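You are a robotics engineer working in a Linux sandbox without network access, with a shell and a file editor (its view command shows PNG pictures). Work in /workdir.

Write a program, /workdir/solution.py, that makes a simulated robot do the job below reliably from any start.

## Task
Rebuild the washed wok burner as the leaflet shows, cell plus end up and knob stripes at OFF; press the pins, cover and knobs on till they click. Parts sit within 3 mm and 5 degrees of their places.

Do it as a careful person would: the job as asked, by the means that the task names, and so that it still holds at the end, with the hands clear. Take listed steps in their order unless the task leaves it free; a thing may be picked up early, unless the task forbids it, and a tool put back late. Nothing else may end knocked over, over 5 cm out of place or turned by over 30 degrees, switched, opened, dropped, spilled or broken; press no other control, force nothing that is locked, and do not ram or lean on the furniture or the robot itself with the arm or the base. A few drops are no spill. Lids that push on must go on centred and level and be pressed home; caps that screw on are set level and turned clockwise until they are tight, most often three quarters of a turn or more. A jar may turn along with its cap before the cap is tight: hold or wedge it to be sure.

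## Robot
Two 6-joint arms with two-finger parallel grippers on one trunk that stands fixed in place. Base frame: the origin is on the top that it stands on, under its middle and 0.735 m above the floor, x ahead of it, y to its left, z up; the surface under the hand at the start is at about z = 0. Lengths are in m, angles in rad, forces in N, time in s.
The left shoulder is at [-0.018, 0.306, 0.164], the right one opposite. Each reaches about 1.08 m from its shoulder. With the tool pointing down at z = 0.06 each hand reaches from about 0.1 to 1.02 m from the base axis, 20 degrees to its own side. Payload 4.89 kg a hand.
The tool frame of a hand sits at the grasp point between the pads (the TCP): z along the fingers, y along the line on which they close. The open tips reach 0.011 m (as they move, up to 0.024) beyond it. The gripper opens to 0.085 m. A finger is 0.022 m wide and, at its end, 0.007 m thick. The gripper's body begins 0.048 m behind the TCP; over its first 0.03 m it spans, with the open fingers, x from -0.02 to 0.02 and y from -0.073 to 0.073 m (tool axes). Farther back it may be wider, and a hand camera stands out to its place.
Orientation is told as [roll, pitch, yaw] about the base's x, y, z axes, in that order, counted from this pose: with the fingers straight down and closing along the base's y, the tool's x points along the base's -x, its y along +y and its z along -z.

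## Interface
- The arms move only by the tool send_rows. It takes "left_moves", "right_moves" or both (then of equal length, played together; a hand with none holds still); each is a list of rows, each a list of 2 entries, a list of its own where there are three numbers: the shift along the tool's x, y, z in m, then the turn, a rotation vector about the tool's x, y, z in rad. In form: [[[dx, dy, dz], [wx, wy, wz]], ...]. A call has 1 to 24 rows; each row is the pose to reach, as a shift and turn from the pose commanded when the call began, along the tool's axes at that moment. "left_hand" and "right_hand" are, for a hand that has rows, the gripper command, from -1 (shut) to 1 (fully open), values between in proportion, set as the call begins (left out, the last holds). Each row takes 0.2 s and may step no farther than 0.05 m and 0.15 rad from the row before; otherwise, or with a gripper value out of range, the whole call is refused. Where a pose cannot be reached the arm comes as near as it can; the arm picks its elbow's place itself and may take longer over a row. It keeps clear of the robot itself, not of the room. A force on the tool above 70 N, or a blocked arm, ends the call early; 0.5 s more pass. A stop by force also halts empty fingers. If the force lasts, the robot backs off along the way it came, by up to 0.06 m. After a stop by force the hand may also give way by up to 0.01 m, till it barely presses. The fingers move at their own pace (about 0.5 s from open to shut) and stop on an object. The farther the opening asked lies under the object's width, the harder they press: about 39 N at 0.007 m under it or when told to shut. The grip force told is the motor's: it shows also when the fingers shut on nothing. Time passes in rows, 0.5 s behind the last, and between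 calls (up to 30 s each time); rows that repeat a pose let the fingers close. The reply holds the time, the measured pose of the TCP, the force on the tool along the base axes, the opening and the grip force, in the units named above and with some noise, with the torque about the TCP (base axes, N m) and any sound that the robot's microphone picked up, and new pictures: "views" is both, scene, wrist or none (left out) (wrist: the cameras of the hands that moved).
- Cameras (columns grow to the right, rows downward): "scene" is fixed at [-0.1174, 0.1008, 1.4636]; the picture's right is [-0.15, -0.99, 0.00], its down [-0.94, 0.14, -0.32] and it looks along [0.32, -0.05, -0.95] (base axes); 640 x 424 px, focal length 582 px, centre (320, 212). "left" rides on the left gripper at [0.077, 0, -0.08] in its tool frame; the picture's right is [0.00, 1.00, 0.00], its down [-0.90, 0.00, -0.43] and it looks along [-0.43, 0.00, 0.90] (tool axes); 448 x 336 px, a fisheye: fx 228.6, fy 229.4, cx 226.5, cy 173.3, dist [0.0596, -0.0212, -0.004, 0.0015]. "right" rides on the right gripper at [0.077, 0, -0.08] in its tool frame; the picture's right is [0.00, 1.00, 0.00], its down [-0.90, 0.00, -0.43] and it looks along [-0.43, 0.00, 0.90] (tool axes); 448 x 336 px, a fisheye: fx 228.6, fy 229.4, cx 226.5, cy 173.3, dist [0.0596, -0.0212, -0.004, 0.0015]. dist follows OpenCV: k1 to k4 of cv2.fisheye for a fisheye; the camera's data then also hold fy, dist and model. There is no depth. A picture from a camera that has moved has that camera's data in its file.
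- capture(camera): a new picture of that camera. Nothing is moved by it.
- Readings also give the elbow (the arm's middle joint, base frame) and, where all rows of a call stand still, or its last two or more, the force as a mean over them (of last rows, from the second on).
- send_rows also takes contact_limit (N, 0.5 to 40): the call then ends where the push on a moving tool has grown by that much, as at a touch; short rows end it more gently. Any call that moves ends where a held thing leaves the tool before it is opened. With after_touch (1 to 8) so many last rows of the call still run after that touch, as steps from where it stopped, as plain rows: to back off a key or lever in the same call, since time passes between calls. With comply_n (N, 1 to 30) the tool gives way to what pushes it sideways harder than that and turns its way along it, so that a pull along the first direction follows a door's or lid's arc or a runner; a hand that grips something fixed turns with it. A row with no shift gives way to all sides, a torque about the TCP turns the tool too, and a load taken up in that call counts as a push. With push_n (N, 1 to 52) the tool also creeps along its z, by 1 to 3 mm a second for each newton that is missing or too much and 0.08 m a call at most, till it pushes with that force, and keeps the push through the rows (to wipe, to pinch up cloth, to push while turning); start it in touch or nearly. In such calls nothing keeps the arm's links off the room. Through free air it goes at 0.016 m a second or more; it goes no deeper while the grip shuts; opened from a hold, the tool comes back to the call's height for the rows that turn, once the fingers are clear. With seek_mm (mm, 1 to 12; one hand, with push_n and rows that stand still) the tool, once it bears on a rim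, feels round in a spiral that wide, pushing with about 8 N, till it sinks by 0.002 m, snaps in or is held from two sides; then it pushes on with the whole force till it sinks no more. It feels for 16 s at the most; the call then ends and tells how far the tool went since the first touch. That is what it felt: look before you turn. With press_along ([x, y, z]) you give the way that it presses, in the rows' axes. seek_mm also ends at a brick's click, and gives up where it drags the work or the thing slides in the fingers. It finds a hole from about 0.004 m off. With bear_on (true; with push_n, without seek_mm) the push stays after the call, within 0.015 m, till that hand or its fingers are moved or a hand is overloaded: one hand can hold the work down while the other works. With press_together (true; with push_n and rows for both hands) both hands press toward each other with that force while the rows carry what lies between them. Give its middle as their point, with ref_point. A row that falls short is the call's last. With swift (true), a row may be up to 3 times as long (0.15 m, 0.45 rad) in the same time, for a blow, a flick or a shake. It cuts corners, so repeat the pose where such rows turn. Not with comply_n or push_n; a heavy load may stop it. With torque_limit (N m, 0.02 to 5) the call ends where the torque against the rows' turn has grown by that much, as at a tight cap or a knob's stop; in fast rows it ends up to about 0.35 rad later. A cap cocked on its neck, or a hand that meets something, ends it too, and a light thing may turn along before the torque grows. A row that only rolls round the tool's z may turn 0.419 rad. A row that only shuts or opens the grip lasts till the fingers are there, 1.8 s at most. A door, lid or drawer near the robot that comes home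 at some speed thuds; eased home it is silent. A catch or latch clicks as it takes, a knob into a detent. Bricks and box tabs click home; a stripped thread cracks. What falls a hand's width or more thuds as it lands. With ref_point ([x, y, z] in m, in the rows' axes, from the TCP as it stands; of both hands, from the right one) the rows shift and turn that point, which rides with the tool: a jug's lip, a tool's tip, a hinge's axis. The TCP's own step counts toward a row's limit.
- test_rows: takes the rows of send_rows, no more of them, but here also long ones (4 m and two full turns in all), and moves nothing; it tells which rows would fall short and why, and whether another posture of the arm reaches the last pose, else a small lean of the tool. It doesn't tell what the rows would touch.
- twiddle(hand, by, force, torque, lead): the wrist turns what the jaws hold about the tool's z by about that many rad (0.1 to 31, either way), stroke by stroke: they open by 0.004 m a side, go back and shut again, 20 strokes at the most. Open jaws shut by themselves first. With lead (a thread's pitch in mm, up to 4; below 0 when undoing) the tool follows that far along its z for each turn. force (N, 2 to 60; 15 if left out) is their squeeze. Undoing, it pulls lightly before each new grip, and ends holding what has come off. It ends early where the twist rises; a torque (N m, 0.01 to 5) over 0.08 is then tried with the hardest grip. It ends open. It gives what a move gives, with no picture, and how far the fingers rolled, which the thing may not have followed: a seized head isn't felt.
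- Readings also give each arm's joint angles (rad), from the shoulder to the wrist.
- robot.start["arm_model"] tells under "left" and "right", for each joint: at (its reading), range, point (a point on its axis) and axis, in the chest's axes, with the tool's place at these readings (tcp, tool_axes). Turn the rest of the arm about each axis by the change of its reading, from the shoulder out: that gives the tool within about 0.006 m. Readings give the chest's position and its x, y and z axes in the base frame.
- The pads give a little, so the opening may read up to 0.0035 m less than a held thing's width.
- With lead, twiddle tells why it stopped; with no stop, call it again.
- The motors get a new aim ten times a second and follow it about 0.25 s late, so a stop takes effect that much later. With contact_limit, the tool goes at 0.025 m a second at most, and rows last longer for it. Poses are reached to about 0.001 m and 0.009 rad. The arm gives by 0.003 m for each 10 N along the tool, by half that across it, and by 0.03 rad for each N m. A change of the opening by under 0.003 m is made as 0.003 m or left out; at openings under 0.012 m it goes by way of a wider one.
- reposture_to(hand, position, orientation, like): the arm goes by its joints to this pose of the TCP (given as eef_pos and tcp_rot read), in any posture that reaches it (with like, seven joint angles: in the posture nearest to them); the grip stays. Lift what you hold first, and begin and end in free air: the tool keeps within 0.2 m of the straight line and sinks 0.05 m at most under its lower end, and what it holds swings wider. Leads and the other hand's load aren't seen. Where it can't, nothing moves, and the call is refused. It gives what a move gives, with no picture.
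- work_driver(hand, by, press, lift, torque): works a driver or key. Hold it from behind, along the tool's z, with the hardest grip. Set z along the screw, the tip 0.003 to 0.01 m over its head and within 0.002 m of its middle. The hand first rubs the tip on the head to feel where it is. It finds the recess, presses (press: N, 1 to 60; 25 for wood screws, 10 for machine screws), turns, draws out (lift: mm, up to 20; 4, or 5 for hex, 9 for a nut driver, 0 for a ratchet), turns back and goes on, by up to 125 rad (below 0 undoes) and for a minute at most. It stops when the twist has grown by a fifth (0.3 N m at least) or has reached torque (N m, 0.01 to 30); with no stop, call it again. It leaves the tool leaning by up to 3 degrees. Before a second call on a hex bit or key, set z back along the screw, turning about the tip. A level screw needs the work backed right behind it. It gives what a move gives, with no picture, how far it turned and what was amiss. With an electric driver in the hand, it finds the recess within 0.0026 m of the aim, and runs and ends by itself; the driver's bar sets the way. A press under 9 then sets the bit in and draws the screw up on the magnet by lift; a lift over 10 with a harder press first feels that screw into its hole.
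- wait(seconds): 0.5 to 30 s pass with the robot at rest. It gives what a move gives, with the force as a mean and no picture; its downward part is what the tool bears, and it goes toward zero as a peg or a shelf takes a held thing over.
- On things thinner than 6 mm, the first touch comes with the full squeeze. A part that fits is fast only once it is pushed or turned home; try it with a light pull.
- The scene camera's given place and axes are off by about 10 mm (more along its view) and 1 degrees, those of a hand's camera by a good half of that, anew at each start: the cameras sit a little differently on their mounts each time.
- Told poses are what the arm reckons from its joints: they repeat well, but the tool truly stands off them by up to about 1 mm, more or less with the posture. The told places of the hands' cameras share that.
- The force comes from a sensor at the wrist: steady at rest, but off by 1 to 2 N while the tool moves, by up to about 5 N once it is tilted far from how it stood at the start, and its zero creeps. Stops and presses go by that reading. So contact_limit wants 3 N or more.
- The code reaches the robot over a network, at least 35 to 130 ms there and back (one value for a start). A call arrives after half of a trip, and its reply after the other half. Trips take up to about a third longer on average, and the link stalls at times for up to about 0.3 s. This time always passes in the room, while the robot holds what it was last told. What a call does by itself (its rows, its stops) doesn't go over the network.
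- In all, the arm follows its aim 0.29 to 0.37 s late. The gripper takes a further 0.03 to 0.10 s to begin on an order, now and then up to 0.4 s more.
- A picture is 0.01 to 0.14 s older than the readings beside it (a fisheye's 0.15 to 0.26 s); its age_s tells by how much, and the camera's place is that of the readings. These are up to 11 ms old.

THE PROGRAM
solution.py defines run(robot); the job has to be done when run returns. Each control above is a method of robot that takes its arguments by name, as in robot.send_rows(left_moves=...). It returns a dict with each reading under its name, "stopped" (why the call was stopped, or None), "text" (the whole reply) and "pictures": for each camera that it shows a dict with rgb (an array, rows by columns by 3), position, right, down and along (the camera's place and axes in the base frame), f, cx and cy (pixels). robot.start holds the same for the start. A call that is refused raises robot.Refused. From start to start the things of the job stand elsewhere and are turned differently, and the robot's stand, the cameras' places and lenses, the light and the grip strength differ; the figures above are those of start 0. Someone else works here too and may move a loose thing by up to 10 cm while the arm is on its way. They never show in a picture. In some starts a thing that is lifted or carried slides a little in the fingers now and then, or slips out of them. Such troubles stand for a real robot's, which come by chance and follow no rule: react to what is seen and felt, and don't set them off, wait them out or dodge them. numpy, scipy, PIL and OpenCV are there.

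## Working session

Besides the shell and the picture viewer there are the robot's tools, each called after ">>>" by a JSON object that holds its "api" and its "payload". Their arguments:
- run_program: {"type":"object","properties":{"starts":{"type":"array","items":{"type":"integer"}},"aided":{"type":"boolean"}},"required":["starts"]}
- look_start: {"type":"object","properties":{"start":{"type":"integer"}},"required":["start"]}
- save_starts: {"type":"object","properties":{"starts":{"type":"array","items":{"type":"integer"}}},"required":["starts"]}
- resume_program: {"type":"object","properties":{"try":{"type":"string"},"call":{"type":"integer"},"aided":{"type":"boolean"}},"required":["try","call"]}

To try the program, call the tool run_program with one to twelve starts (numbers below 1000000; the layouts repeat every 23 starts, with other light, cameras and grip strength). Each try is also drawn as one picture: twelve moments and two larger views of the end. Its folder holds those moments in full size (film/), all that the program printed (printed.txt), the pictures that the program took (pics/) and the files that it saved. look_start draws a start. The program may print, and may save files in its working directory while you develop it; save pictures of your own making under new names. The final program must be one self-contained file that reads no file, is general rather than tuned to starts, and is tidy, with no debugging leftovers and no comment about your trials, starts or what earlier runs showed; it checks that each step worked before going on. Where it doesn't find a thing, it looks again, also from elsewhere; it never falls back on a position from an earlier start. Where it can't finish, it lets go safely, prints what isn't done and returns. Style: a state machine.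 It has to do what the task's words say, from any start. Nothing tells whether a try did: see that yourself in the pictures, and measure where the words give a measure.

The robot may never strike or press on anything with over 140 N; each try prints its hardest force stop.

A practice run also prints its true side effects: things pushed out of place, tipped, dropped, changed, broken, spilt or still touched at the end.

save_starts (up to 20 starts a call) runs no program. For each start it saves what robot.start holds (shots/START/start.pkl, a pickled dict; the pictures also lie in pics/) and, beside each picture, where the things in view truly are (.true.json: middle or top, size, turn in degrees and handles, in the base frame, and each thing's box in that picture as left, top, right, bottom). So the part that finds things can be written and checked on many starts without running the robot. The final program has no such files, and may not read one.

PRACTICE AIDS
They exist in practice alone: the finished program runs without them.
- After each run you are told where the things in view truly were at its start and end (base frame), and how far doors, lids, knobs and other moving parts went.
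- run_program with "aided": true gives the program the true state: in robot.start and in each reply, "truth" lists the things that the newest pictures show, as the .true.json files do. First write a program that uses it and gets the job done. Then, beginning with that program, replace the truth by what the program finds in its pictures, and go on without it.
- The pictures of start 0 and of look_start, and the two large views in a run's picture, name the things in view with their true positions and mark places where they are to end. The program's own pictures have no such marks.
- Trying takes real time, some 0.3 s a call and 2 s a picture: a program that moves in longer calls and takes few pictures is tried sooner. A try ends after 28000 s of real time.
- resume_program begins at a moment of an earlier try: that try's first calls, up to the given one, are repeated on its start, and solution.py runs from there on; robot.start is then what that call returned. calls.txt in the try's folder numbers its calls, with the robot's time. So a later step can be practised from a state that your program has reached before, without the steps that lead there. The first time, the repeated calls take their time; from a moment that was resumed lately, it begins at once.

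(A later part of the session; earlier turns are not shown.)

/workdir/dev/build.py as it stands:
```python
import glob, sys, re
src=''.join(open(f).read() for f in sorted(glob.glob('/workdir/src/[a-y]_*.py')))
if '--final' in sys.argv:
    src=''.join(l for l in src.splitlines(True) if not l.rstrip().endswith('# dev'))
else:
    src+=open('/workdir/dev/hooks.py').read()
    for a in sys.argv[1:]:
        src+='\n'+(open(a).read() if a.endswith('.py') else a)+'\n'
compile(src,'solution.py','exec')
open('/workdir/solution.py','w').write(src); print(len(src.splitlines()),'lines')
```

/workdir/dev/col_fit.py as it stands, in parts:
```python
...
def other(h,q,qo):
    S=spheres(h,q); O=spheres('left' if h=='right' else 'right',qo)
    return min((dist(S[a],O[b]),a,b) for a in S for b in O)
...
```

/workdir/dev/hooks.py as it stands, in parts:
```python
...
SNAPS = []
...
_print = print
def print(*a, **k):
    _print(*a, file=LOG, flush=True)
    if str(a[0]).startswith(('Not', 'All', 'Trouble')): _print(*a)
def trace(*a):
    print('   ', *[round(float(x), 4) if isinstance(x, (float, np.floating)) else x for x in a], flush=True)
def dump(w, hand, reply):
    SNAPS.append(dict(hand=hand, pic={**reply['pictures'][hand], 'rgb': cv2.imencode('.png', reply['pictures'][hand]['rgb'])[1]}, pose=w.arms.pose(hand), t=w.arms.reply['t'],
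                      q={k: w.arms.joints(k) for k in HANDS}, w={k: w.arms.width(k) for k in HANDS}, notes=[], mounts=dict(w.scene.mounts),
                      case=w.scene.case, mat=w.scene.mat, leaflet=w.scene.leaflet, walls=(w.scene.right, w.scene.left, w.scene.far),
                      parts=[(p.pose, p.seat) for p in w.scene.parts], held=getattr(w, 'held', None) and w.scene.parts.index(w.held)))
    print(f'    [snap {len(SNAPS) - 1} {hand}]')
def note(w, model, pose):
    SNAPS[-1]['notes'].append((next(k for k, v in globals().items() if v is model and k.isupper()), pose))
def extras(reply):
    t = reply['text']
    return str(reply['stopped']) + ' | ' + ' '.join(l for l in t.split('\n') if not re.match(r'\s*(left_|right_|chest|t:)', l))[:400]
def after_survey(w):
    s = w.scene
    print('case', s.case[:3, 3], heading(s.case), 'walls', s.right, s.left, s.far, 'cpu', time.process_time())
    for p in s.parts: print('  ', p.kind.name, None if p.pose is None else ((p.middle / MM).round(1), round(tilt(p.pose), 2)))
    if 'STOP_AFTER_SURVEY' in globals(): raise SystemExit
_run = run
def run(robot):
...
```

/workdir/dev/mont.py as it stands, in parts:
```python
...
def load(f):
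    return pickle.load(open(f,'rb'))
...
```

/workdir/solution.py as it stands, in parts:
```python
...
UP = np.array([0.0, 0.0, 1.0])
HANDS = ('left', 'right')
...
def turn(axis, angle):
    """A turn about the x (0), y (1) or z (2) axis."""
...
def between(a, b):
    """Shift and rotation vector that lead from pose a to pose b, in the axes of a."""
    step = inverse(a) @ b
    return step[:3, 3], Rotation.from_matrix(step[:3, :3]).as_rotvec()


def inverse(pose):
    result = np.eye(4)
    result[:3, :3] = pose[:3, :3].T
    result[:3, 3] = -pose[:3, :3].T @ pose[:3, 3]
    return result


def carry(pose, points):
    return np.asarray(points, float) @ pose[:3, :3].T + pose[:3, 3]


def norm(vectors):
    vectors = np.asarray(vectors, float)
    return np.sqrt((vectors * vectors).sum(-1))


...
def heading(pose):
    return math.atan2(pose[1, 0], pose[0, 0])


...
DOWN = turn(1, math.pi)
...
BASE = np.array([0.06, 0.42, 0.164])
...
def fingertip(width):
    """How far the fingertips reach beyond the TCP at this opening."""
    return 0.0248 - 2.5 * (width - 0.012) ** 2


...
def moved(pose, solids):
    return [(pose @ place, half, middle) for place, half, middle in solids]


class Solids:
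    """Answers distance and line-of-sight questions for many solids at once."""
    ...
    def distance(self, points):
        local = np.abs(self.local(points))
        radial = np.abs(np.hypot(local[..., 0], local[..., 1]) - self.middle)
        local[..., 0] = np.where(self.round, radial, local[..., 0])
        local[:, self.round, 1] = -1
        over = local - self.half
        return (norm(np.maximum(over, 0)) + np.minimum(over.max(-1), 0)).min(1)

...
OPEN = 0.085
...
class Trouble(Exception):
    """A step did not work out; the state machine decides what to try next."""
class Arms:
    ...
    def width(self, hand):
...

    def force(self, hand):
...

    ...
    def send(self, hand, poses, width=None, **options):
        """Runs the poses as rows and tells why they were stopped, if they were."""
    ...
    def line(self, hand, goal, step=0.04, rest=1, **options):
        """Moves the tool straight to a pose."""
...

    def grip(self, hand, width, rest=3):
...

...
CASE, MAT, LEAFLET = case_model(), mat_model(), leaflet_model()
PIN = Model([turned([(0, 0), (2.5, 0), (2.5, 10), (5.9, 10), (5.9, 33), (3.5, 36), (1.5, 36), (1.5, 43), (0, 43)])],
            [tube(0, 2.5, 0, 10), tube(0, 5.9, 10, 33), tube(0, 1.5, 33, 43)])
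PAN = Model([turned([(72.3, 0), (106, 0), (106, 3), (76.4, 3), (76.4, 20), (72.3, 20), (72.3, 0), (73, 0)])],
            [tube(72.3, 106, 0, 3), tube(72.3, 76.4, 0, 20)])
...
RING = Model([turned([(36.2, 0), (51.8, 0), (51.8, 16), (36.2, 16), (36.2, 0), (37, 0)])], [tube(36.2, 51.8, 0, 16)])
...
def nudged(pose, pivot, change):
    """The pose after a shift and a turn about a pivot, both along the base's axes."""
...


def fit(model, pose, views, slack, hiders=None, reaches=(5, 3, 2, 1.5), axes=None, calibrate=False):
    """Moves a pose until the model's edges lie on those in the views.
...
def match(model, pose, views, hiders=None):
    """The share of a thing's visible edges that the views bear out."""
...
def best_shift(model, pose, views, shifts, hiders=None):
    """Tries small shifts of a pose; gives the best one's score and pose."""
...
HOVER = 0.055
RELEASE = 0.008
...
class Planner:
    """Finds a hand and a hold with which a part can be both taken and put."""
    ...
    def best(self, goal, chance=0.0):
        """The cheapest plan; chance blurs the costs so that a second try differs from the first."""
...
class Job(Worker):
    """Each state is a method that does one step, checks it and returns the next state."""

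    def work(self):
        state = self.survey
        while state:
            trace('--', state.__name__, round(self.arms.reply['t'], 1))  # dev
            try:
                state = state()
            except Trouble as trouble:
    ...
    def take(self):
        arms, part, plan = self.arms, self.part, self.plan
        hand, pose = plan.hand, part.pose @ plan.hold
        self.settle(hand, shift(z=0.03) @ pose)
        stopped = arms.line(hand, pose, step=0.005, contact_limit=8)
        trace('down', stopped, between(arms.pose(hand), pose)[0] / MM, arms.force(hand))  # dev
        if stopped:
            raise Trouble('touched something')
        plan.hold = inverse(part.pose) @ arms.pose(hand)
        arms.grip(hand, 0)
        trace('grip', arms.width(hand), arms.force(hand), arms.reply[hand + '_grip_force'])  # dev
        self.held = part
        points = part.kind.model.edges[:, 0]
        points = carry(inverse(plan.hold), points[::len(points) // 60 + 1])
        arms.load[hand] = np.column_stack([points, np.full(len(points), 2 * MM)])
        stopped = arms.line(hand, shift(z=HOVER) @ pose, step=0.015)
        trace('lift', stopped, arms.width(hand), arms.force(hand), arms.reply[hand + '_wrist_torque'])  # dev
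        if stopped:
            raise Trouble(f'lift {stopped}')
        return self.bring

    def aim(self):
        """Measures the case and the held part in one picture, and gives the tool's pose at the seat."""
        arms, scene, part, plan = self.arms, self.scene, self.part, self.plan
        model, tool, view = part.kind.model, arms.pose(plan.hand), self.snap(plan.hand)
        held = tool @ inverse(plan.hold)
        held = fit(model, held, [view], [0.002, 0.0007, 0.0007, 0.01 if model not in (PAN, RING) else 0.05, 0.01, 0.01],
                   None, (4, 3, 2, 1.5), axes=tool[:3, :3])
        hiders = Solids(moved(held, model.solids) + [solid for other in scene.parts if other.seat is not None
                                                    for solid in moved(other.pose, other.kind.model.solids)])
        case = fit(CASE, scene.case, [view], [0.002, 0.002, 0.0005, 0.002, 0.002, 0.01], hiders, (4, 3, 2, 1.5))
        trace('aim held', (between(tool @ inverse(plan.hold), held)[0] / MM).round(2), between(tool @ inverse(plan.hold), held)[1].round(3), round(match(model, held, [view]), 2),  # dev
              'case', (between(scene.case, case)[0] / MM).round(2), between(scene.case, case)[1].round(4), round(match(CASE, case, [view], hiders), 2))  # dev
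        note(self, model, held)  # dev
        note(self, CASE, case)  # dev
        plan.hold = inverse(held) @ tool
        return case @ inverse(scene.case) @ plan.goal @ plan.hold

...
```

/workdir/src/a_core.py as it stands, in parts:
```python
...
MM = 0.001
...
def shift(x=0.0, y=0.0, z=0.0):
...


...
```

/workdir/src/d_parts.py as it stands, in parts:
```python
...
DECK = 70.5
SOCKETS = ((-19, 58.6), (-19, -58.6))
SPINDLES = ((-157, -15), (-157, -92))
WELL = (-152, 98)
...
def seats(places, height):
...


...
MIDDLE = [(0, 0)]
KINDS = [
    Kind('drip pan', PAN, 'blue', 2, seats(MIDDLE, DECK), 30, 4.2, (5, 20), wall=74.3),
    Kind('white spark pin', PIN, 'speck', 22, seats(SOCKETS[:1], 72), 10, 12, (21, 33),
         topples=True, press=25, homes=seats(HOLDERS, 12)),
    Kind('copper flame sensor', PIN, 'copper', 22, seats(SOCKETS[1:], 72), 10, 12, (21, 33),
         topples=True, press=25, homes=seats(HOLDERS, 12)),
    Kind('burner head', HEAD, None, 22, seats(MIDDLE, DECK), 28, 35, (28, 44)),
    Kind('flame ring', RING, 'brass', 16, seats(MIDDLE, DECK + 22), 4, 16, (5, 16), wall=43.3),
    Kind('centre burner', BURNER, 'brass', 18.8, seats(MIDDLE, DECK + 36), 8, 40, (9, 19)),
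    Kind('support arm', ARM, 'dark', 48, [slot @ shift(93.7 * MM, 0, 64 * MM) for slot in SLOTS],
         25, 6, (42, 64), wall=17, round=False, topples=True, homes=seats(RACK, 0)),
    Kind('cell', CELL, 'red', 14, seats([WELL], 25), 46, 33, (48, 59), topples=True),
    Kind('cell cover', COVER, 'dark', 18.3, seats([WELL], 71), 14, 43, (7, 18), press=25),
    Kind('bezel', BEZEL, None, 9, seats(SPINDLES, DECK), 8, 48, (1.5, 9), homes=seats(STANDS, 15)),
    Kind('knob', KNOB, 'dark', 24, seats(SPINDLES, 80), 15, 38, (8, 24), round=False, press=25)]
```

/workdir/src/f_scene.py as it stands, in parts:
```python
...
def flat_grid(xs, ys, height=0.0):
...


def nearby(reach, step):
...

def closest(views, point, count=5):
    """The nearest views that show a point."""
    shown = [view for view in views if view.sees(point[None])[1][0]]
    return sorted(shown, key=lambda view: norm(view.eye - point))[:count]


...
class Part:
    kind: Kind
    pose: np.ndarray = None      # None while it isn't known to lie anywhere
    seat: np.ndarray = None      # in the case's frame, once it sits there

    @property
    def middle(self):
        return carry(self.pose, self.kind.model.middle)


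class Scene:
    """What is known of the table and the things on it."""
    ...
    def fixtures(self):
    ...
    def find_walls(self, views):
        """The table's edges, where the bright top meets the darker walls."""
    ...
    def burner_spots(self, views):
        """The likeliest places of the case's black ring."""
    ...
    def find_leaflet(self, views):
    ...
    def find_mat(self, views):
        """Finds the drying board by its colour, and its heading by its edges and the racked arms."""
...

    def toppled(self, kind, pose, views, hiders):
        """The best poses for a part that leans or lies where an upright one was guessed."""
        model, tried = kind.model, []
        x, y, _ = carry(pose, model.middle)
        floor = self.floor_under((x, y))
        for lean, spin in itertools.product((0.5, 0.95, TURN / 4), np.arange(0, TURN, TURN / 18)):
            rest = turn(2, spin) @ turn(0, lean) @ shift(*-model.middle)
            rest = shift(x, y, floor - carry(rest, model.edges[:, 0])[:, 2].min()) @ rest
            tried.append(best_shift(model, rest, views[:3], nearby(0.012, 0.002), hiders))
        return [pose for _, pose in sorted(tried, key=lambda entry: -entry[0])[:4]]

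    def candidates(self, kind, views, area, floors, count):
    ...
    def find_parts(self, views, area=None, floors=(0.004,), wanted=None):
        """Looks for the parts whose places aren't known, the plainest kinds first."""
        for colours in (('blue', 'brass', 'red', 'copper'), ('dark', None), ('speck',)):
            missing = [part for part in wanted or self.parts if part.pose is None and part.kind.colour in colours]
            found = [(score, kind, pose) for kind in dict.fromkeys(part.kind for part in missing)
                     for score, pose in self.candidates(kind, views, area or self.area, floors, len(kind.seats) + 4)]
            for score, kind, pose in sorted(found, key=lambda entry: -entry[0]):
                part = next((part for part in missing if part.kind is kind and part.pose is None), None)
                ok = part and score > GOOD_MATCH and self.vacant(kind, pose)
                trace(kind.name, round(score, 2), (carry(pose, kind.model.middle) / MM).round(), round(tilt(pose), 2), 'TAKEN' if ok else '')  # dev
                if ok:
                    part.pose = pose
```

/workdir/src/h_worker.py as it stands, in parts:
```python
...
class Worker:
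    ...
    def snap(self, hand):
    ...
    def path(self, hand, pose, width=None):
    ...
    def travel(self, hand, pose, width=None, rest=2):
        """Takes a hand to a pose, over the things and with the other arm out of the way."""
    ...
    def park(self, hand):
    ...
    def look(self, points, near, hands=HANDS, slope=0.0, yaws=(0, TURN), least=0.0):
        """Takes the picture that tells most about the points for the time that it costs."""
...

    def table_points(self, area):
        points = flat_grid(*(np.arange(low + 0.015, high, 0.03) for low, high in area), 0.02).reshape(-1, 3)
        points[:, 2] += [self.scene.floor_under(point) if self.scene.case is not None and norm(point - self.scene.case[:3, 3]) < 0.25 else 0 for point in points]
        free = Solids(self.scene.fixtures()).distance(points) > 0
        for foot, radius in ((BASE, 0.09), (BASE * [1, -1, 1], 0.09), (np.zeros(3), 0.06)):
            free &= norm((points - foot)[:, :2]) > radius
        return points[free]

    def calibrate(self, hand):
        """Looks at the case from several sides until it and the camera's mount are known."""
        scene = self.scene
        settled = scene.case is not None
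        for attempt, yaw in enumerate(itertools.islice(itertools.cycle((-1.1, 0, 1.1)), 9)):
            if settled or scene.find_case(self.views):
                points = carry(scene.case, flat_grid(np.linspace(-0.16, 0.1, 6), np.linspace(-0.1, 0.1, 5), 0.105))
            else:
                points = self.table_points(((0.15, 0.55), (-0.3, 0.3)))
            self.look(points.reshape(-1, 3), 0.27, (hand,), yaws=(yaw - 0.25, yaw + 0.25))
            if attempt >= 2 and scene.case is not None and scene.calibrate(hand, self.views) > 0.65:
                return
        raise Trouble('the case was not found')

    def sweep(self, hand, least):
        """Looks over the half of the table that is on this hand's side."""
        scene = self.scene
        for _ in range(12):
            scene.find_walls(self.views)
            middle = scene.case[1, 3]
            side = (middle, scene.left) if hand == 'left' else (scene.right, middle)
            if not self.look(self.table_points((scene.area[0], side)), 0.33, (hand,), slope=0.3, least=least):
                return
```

View /workdir/pics/a.png

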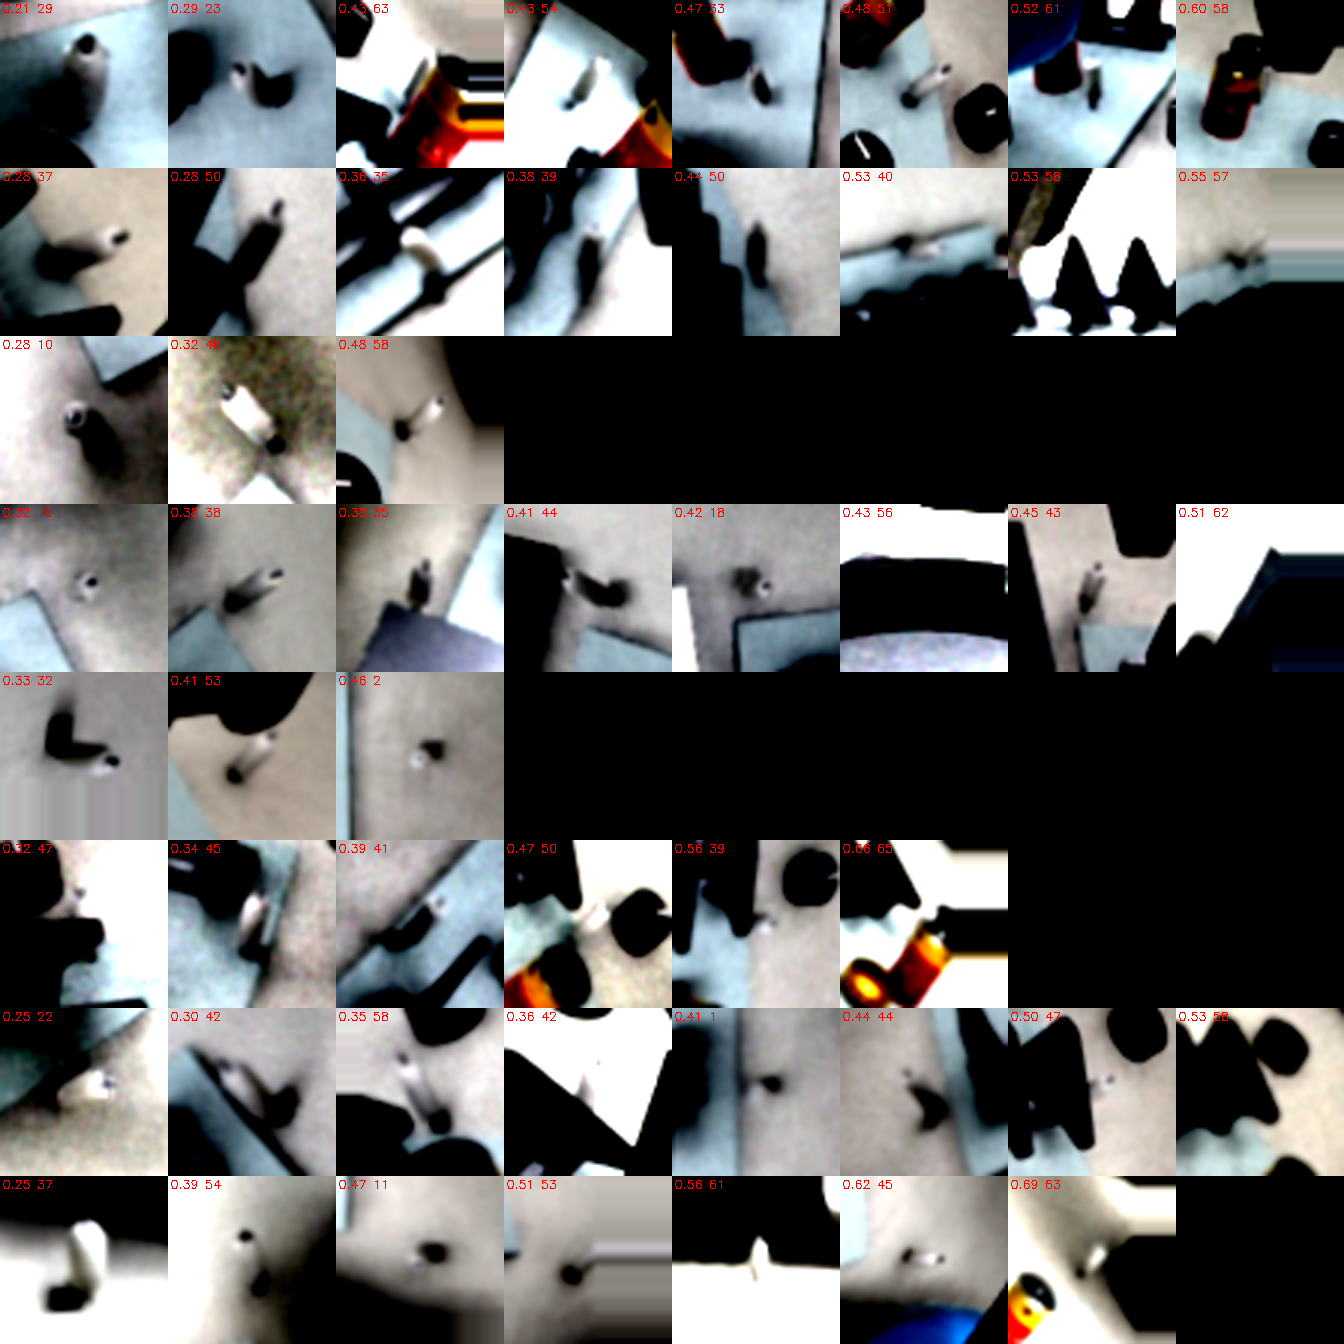

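```bash
cd /workdir; python3 - <<'E'
import re
p='src/d_parts.py'; s=open(p).read()
s=s.replace("seats(MIDDLE, DECK), 30, 4.2,","seats(MIDDLE, 70), 30, 4.6,")
s=s.replace("seats(SOCKETS[:1], 72), 10,","seats(SOCKETS[:1], 71.5), 10.5,").replace("seats(SOCKETS[1:], 72), 10,","seats(SOCKETS[1:], 71.5), 10.5,")
s=s.replace("seats(MIDDLE, DECK), 28, 35,","seats(MIDDLE, 70), 28.5, 35,")
s=s.replace("seats(MIDDLE, DECK + 22), 4, 16,","seats(MIDDLE, 92), 4, 17,").replace("seats(MIDDLE, DECK + 36)","seats(MIDDLE, 106)")
s=s.replace("shift(93.7 * MM, 0, 64 * MM)","shift(94.2 * MM, 0, 62.4 * MM)").replace("         25, 6, (42, 64)","         26.5, 6, (42, 64)")
s=s.replace("seats([WELL], 25), 46,","seats([WELL], 28), 43.5,").replace("seats([WELL], 71), 14,","seats([WELL], 75.5), 14,")
s=s.replace("seats(SPINDLES, 80), 15,","seats(SPINDLES, 79), 16.5,")
open(p,'w').write(s)
E
grep -n "Kind('" -A1 src/d_parts.py; grep -n "cover" -A22 runs/010_start2/printed.txt | cut -c1-130 | sed -n 1,200p | grep -A22 "Next: cell cover"; python3 - <<'E'
import json
print(json.load(open('/workdir/start0/pics/000_scene.true.json')) if __import__('os').path.exists('/workdir/start0/pics/000_scene.true.json') else open('/workdir/shots/0/pics/000_scene.true.json').read()[:900])
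E
```

```text
106:    Kind('drip pan', PAN, 'blue', 2, seats(MIDDLE, 70), 30, 4.6, (5, 20), wall=74.3),
107:    Kind('white spark pin', PIN, 'speck', 22, seats(SOCKETS[:1], 71.5), 10.5, 12, (21, 33),
108-         topples=True, press=25, homes=seats(HOLDERS, 12)),
109:    Kind('copper flame sensor', PIN, 'copper', 22, seats(SOCKETS[1:], 71.5), 10.5, 12, (21, 33),
110-         topples=True, press=25, homes=seats(HOLDERS, 12)),
111:    Kind('burner head', HEAD, None, 22, seats(MIDDLE, 70), 28.5, 35, (28, 44)),
112:    Kind('flame ring', RING, 'brass', 16, seats(MIDDLE, 92), 4, 17, (5, 16), wall=43.3),
113:    Kind('centre burner', BURNER, 'brass', 18.8, seats(MIDDLE, 106), 8, 40, (9, 19)),
114:    Kind('support arm', ARM, 'dark', 48, [slot @ shift(94.2 * MM, 0, 62.4 * MM) for slot in SLOTS],
115-         26.5, 6, (42, 64), wall=17, round=False, topples=True, homes=seats(RACK, 0)),
116:    Kind('cell', CELL, 'red', 14, seats([WELL], 28), 43.5, 33, (48, 59), topples=True),
117:    Kind('cell cover', COVER, 'dark', 18.3, seats([WELL], 75.5), 14, 43, (7, 18), press=25),
118:    Kind('bezel', BEZEL, None, 9, seats(SPINDLES, DECK), 8, 48, (1.5, 9), homes=seats(STANDS, 15)),
119:    Kind('knob', KNOB, 'dark', 24, seats(SPINDLES, 79), 16.5, 38, (8, 24), round=False, press=25)]
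433:Next: cell cover
434-    -- reach 530.2
435:    plan cell cover right 0.87
436-    hold (array([-0.    ,  0.    , -0.0294]), array([0.    , 0.    , 2.0944])) 0.065
437-    [snap 66 right]
438-    hover [ 0.3 -0.   0. ] 0.7319
439-    -- take 537.1
440-    settle [-0.51  0.06 -0.2 ] [-0.003   0.003  -0.0014]
441-    settle [ 0.97 -0.05 -0.09] [-0.005  -0.005  -0.0013]
442-    down None [0.0783 0.6701 0.5044] [-0.2 -1.2  0.7]
443-    grip 0.0429 [-0.4 -1.   1. ] 23.7
444-    lift None 0.0429 [-0.3 -1.3 -0.1] [0.17, -0.01, 0.0]
445-    -- bring 545.9
446-    [snap 67 right]
447-    aim held [-0.54  0.83  0.64] [-0.001  0.001  0.   ] 0.52 case [ 0.32 -0.16  0.23] [-0.0003  0.0005 -0.0002] 0.78
448-    settle [0.34 0.27 0.37] [ 0.0042 -0.0015  0.0072]
449-    settle [ 0.7   0.25 -0.84] [-0.0068  0.0045 -0.0038]
450-    [snap 68 right]
451-    aim held [0.35 0.74 0.67] [-0.001  0.     0.   ] 0.65 case [ 0.15 -0.17  0.23] [-0.0002  0.0004 -0.001 ] 0.72
452-    settle [-0.03  0.49  0.45] [ 0.0024  0.0014 -0.003 ]
453-    settle [-0.22 -0.61 -0.55] [ 0.0024  0.0014 -0.001 ]
454-    -- insert 559.8
455-    in [-0.12  0.42  6.55] [-1.2 -0.1  0.4] 0.0429  stopped in row 9 (right hand): the force on the tool changed by as much as
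{"time_s": 0.0, "things": [{"name": "wok burner case", "centre": [0.292, 0.069, 0.05], "size": [0.27, 0.32, 0.1], "yaw": -95.0, "tilt": 0, "foot_top_z": [0.0, 0.1], "box": [247, 181, 361, 313]}, {"name": "blue drip pan", "centre": [0.42, 0.346, 0.01], "size": [0.212, 0.212, 0.02], "yaw": -92.0, "tilt": 0, "foot_top_z": [0.0, 0.02], "box": [181, 186, 233, 256]}, {"name": "burner head", "centre": [0.196, 0.298, 0.022], "size": [0.1, 0.1, 0.044], "yaw": -72.0, "tilt": 0, "foot_top_z": [0.0, 0.044]}, {"name": "brass flame ring", "centre": [0.227, 0.469, 0.008], "size": [0.104, 0.104, 0.016], "yaw": -112.0, "tilt": 0, "foot_top_z": [0.0, 0.016]}, {"name": "brass centre burner", "centre": [0.238, -0.278, 0.019], "size": [0.04, 0.04, 0.022], "yaw": -62.0, "tilt": 0, "foot_top_z": [0.008, 0.03], "box": [429, 242, 445, 258]}, {"name": "red cell", "centre": [0.328, -0.295, 0.039], "size": [0.033, 
```

```bash
cd /workdir; python3 - <<'E'
p='src/h_worker.py'; s=open(p).read()
i=s.index("    def table_points(self, area):")
s=s[:i]+'''    def table_points(self, area):
        """Points just over the table, the mat and the deck where a part could be."""
        scene = self.scene
        (near, far), (right, left) = np.clip(area, *np.transpose(scene.area)[:, :, None])
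        points = flat_grid(np.arange(near + 0.015, far, 0.03), np.arange(right + 0.015, left, 0.03), 0.02).reshape(-1, 3)
        points[Solids(moved(scene.case, CASE.solids)).distance(points) < 0, 2] += DECK * MM
        free = Solids(scene.fixtures()).distance(points) > 0
        for foot, radius in ((BASE, 0.09), (BASE * [1, -1, 1], 0.09), (np.zeros(3), 0.06)):
            free &= norm((points - foot)[:, :2]) > radius
        return points[free]

    def calibrate(self, hand):
        """Looks at the case from several sides until it and the camera's mount are known."""
        scene = self.scene
        for attempt in range(9):
            rings = [scene.case] if scene.case is not None else scene.burner_spots(self.views)[:1]
            centre, reach = (rings[0], 0.14) if rings and attempt % 6 < 4 else (shift(0.35), 0.3)
            yaw = 1.1 * (attempt % 3 - 1)
            self.look(carry(centre, nearby(reach, reach / 3) + 0.105 * UP), 0.32, (hand,), yaws=(yaw - 0.25, yaw + 0.25))
            if attempt >= 2 and (scene.find_case if scene.case is None else scene.calibrate)(hand, self.views):
                return
        raise Trouble('the case was not found')

    def sweep(self, hand):
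        """Looks over the half of the table that is on this hand's side."""
        scene = self.scene
        for _ in range(12):
            scene.find_walls(self.views)
            middle = scene.case[1, 3]
            side = (middle, scene.left) if hand == 'left' else (scene.right, middle)
            if not self.look(self.table_points((scene.area[0], side)), 0.33, (hand,), slope=0.3, least=22):
                return

    def examine(self, points, count, least):
        """Takes close, slanting pictures of the points while they still tell enough."""
        for _ in range(count):
            if not self.look(points, 0.21, slope=0.55, least=least):
                return
'''
open(p,'w').write(s)

p='src/f_scene.py'; s=open(p).read()
s=s.replace('''    seat: np.ndarray = None      # in the case's frame, once it sits there
''','''    seat: np.ndarray = None      # in the case's frame, once it sits there
    last: np.ndarray = None      # the point at which it went missing
''')
s=s.replace('''def closest(''','''def square(point, reach):
    return np.add.outer(point[:2], [-reach, reach])


def closest(''')
s=s.replace("self.candidates(kind, views, area or self.area, floors,","self.candidates(kind, views, self.area if area is None else area, floors,")
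open(p,'w').write(s)
E
cat > src/i_job.py <<'E'


# ---------------------------------------------------------------- the state machine

MOST_SETBACKS = 8


class Job(Worker):
    """Each state is a method that does one step, checks it and returns the next state."""

    def __init__(self, robot):
        super().__init__(robot)
        self.part = self.seat = self.plan = self.target = None
        self.clicked = False
        self.setbacks = 0

    def work(self):
        state = self.survey
        while state:
            trace('--', state.__name__, round(self.arms.reply['t'], 1))  # dev
            try:
                state = state()
            except Trouble as trouble:
                print(f'Trouble with the {self.part.kind.name if self.part else "survey"}: {trouble}')
                self.setbacks += 1
                state = self.recover if self.part and self.setbacks <= MOST_SETBACKS else self.give_up

    def survey(self):
        scene = self.scene
        self.calibrate('left')
        self.sweep('left')
        scene.find_leaflet(self.views)
        self.calibrate('right')
        self.sweep('right')
        for hand in HANDS:
            scene.calibrate(hand, self.views)
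        scene.find_mat(self.views)
        scene.find_parts(self.views)
        trace('coarse done')  # dev
        points = [part.middle for part in scene.parts if part.pose is not None and part.kind.model.size < 0.05] * 4
        if scene.mat is not None:
            points += list(self.table_points(square(carry(scene.mat, MAT.middle), 0.25)))
        self.examine(np.array(points), 14, 10)
        for part in scene.parts:
            part.pose = None
        scene.find_mat(self.views)
        scene.find_parts(self.views)
        after_survey(self)  # dev
        return self.choose

    def choose(self):
        parts = self.scene.parts
        part = next((part for part in parts if part.seat is None), None)
        if part is None:
            return self.finish
        if part is not self.part:
            self.part, self.setbacks = part, 0
            print('Next:', part.kind.name)
        self.seat = next(seat for seat in part.kind.seats if not any(seat is other.seat for other in parts))
        return self.search if part.pose is None else self.reach

    def search(self):
        """Looks for the part around where it went missing, then over the whole table."""
        scene, part = self.scene, self.part
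        self.views = []
        areas = [] if part.last is None else [square(part.last, 0.13), square(part.last, 0.25)]
        for area in areas + [scene.area] * 3:
            self.examine(self.table_points(area), 3 if area is not scene.area else 8, 4)
            scene.find_parts(self.views, area, (0.004, DECK * MM))
            if part.pose is not None:
                return self.reach
        self.setbacks = MOST_SETBACKS
        raise Trouble('it was not found')

    def lose(self, point):
        self.part.pose, self.part.last = None, point
        self.held, self.arms.load[self.plan.hand] = None, np.zeros((0, 4))

    def reach(self):
        """Brings a hand over the part and makes sure that it is still there."""
        scene, part = self.scene, self.part
        model = part.kind.model
        self.plan = plan = Planner(self.arms, scene, part).best(scene.case @ self.seat, min(self.setbacks, 3))
        if plan is None:
            raise Trouble('no grip was found')
        trace('hold', *between(DOWN, plan.hold), plan.opening)  # dev
        self.travel(plan.hand, shift(z=HOVER) @ part.pose @ plan.hold, plan.opening)
        views, hiders = [self.snap(plan.hand)], Solids(scene.things(part))
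        slack = [0.004, 0.004, 1e-6, 1e-6, 1e-6, 1e-6 if part.kind.round else 0.05]
        pose = fit(model, part.pose, views, slack, hiders, (4, 3, 2, 1.5))
        score = match(model, pose, views, hiders)
        trace('hover', ((pose - part.pose)[:3, 3] / MM).round(1), score)  # dev
        note(self, model, pose)  # dev
        if score < (0.2 if model is PIN else 0.4):
            self.lose(part.middle)
            raise Trouble('it is no longer where it was')
        part.pose = pose
        return self.take

    def move(self, pose, step, **options):
        stopped = self.arms.line(self.plan.hand, pose, step, **options)
        if stopped:
            raise Trouble(f'the hand was stopped: {stopped}')

    def gripping(self):
        return abs(self.arms.width(self.plan.hand) - self.part.kind.thickness * MM) < 3 * MM

    def take(self):
        """Comes down gently, grips the part and lifts it."""
        arms, part, plan = self.arms, self.part, self.plan
        hand, pose = plan.hand, part.pose @ plan.hold
        self.move(shift(z=0.03) @ pose, 0.025, rest=0)
        stopped = arms.line(hand, pose, 0.005, contact_limit=8)
        trace('down', stopped, between(arms.pose(hand), pose)[0] / MM, arms.force(hand))  # dev
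        self.snap(hand)  # dev
        if not stopped:
            plan.hold = inverse(part.pose) @ arms.pose(hand)
            arms.grip(hand, 0)
            trace('grip', arms.width(hand), arms.force(hand), arms.reply[hand + '_grip_force'])  # dev
        if stopped or not self.gripping():
            arms.grip(hand, plan.opening)
            self.move(shift(z=HOVER) @ pose, 0.015)
            self.lose(part.middle)
            raise Trouble('the fingers did not close on it')
        self.held = part
        points = part.kind.model.edges[:, 0]
        points = carry(inverse(plan.hold), points[::len(points) // 60 + 1])
        arms.load[hand] = np.column_stack([points, np.full(len(points), 2 * MM)])
        self.move(shift(z=HOVER) @ pose, 0.015)
        trace('lift', arms.width(hand), arms.force(hand), arms.reply[hand + '_wrist_torque'], extras(arms.reply))  # dev
        self.snap(hand)  # dev
        return self.bring

    def aim(self):
        """Measures the case and the held part in one picture, and gives the tool's pose at the seat."""
        arms, scene, part, plan = self.arms, self.scene, self.part, self.plan
        if not self.gripping():
            raise Trouble('it has slipped out')
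        model, tool, views = part.kind.model, arms.pose(plan.hand), [self.snap(plan.hand)]
        held = scene.measure_held(part.kind, tool, tool @ inverse(plan.hold), views)
        hiders = Solids(moved(held, model.solids) + [solid for other in scene.parts if other.seat is not None
                                                    for solid in moved(other.pose, other.kind.model.solids)])
        case = fit(CASE, scene.case, views, [0.002, 0.002, 0.0005, 0.002, 0.002, 0.01], hiders, (4, 3, 2, 1.5))
        trace('aim held', ((held - tool @ inverse(plan.hold))[:3, 3] / MM).round(2), between(tool @ inverse(plan.hold), held)[1].round(3),  # dev
              'case', (between(scene.case, case)[0] / MM).round(2), between(scene.case, case)[1].round(4), round(match(CASE, case, views, hiders), 2))  # dev
        note(self, model, held)  # dev
        note(self, CASE, case)  # dev
        plan.hold = inverse(held) @ tool
        return case @ inverse(scene.case) @ plan.goal @ plan.hold

    def bring(self):
        """Carries the part to just over its seat."""
        part, plan = self.part, self.plan
        entry = part.kind.entry * MM
        self.travel(plan.hand, shift(z=entry + 0.035) @ plan.goal @ plan.hold)
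        self.move(shift(z=entry + 0.007) @ self.aim(), 0.025)
        self.target = self.aim()
        return self.insert

    def short(self):
        """How far the hand still is over its pose at the seat."""
        return (self.arms.pose(self.plan.hand) - self.target)[2, 3]

    def push(self, force, rows, **options):
        arms, hand = self.arms, self.plan.hand
        pose = arms.pose(hand)
        arms.send(hand, [pose] * rows, push_n=force, press_along=(-pose[2, :3]).tolist(), **options)
        self.clicked |= 'snap' in arms.reply['text']
        report(self, 'push')  # dev

    def insert(self):
        """Lowers the part till it touches, feels for the way in where it is caught, and presses it home."""
        arms, kind = self.arms, self.part.kind
        self.move(shift(z=(kind.entry + 4) * MM) @ self.target, 0.025, rest=0)
        arms.line(self.plan.hand, shift(z=-0.008) @ self.target, 0.002, contact_limit=5)
        report(self, 'in')  # dev
        self.clicked = 'snap' in arms.reply['text']
        if self.short() > (0.0045 if kind.press else 0.002):
            self.push(max(kind.press, 10), 3, seek_mm=4)
        if not self.gripping():
            raise Trouble('it has slipped out')
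        if self.short() > (0.0045 if kind.press else 0.0025):
            raise Trouble('it did not go in')
        for _ in range(2):
            if kind.press and not self.clicked:
                self.push(kind.press, 8)
        return self.release

    def release(self):
        arms, part, plan = self.arms, self.part, self.plan
        hand = plan.hand
        arms.grip(hand, part.kind.thickness * MM + RELEASE)
        trace('open', arms.width(hand), arms.force(hand), extras(arms.reply))  # dev
        self.held, arms.load[hand] = None, np.zeros((0, 4))
        part.pose, part.seat = plan.goal, self.seat
        self.move(shift(z=0.045) @ arms.pose(hand), 0.015)
        return self.press if part.kind.press and not self.clicked else self.check

    def press(self):
        """Presses on the part's top with the closed fingers."""
        arms, part, hand = self.arms, self.part, self.plan.hand
        top = part.kind.model.edges[:, 0, 2].max()
        self.target = part.pose @ shift(z=top + fingertip(0)) @ turn(2, heading(inverse(part.pose) @ arms.pose(hand) @ DOWN)) @ DOWN
        self.move(shift(z=0.02) @ self.target, 0.02, **{'width': 0})
        arms.line(hand, shift(z=-0.005) @ self.target, 0.002, contact_limit=5)
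        report(self, 'top')  # dev
        for _ in range(2):
            if not self.clicked:
                self.push(34, 8)
        self.move(shift(z=0.02) @ self.target, 0.02)
        return self.check

    def check(self):
        arms, scene, part, hand = self.arms, self.scene, self.part, self.plan.hand
        arms.grip(hand, OPEN)
        views = [self.snap(hand)]
        hiders = Solids(scene.things(part))
        pose = fit(part.kind.model, part.pose, views, [0.001, 0.001, 0.005, 0.01, 0.01, 0.05], hiders, (6, 4, 3, 2, 1.5))
        trace('check', (between(part.pose, pose)[0] / MM).round(2), between(part.pose, pose)[1].round(3), match(part.kind.model, pose, views, hiders))  # dev
        note(self, part.kind.model, pose)  # dev
        return self.choose

    def recover(self):
        """Tries the seat again with a part that is still held, else starts over with it."""
        if self.held:
            arms, hand = self.arms, self.plan.hand
            arms.grip(hand, 0)
            trace('recover', arms.width(hand), extras(arms.reply))  # dev
            self.snap(hand)  # dev
            if self.gripping():
                self.move(shift(z=0.03) @ arms.pose(hand), 0.01)
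                return self.bring
            self.lose(arms.pose(hand)[:3, 3])
        return self.choose

    def finish(self):
        self.views = []  # dev
        self.examine(carry(self.scene.case, nearby(0.14, 0.04) + [-0.04, 0, 0.11]), 4, 3)  # dev
        for hand in HANDS:
            self.park(hand)
        print('All parts are in place.')

    def give_up(self):
        print('Not done:', ', '.join(part.kind.name for part in self.scene.parts if part.seat is None))


def run(robot):
    Job(robot).work()
E
python3 - <<'E'
p='/workdir/src/f_scene.py'; s=open(p).read()
s=s.replace('''    def toppled(self''','''    def measure_held(self, kind, tool, expected, views):
        """Where a part is between the fingers; it may have slid or turned on the pads."""
        model, axes = kind.model, tool[:3, :3]
        sag = 0.05 if model in (PAN, RING) else 0.01
        snug = fit(model, expected, views, [0.002, 0.0007, 0.0007, sag, 0.01, 0.01], None, (4, 3, 2, 1.5), axes)
        slides = nearby(0.012, 0.001)[:, [0, 2, 1]] @ axes.T
        pads = carry(tool, [0, 0, 0.015])
        _, slid = max((best_shift(model, nudged(expected, pads, np.r_[0, 0, 0, axes[:, 1] * angle]), views, slides)
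                       for angle in np.linspace(-0.4, 0.4, 11)), key=lambda entry: entry[0])
        slid = fit(model, slid, views, [0.003, 0.0007, 0.003, sag, 0.06, 0.01], None, (3, 2, 1.5), axes)
        trace('held', match(model, snug, views), match(model, slid, views), ((slid - expected)[:3, 3] / MM).round(1), between(expected, slid)[1].round(2))  # dev
        return slid if match(model, slid, views) > match(model, snug, views) + 0.12 else snug

    def toppled(self''')
open(p,'w').write(s)
p='/workdir/dev/hooks.py'; s=open(p).read()
s=s.replace("notes=[], mounts","notes=[], truth=reply.get('truth'), state=STATE[0], mounts")
s=s.replace("def trace(*a):\n","STATE = ['']\ndef trace(*a):\n    if a[0] == '--': STATE[0] = a[1]\n    if a[0] == 'coarse done': STATE[0] = 'close'\n")
s=s.replace('''def extras(reply):
    t = reply['text']
    return str(reply['stopped']) + ' | ' + ' '.join(l for l in t.split('\\n') if not re.match(r'\\s*(left_|right_|chest|t:)', l))[:400]
''','''def extras(reply):
    t = reply['text']; s = str(reply['stopped'])
    if 'force on the tool changed' in s: s = 'TOUCH'
    return s + ' | ' + ' '.join(l for l in t.split('\\n') if not re.match(r'\\s*(left_|right_|chest|t:|head pan|truth|.* joints allow|.*force on the tool changed)', l))[:300]
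def report(w, what):
    a, h = w.arms, w.plan.hand
    trace(what, ((a.pose(h) - w.target)[:3, 3] / MM).round(2), a.force(h), a.width(h), extras(a.reply))
''')
s=s.replace("    if str(a[0]).startswith(('Not', 'All', 'Trouble')): _print(*a)","    if str(a[0]).startswith(('Not', 'All', 'Trouble')): _print(' '.join(map(str, a))[:150])")
open(p,'w').write(s)
E
cat > dev/aid_pin.py <<'E'
_find_parts = Scene.find_parts
def find_parts(self, *a, **k):
    pin = self.parts[1]; was = pin.pose
    _find_parts(self, *a, **k)
    if was is None and pin.seat is None:
        for s in SNAPS[::-1]:
            things = s['truth'] or []
            things = things['things'] if isinstance(things, dict) else things
            t = [t for t in things if 'white' in t['name']]
            if t:
                c = np.array(t[0]['centre']); trace('aid pin', c, t[0]['tilt'], None if pin.pose is None else pin.middle)
                pin.pose = shift(*(c - [0, 0, 0.0215])) if t[0]['tilt'] < 5 else pin.pose
                break
Scene.find_parts = find_parts
E
python3 dev/build.py dev/aid_pin.py; python3 -c "
import ast,sys
exec(open('solution.py').read().replace(\"open('trace.txt', 'w')\",'sys.stdout'))
print(np.clip(square(np.array([0.0,-0.5,0]),0.2), *np.transpose(((-0.06,0.7),(-0.6,0.8)))[:, :, None]))
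"
```

```text
1726 lines
[[-0.06  0.2 ]
 [-0.6  -0.3 ]]
```

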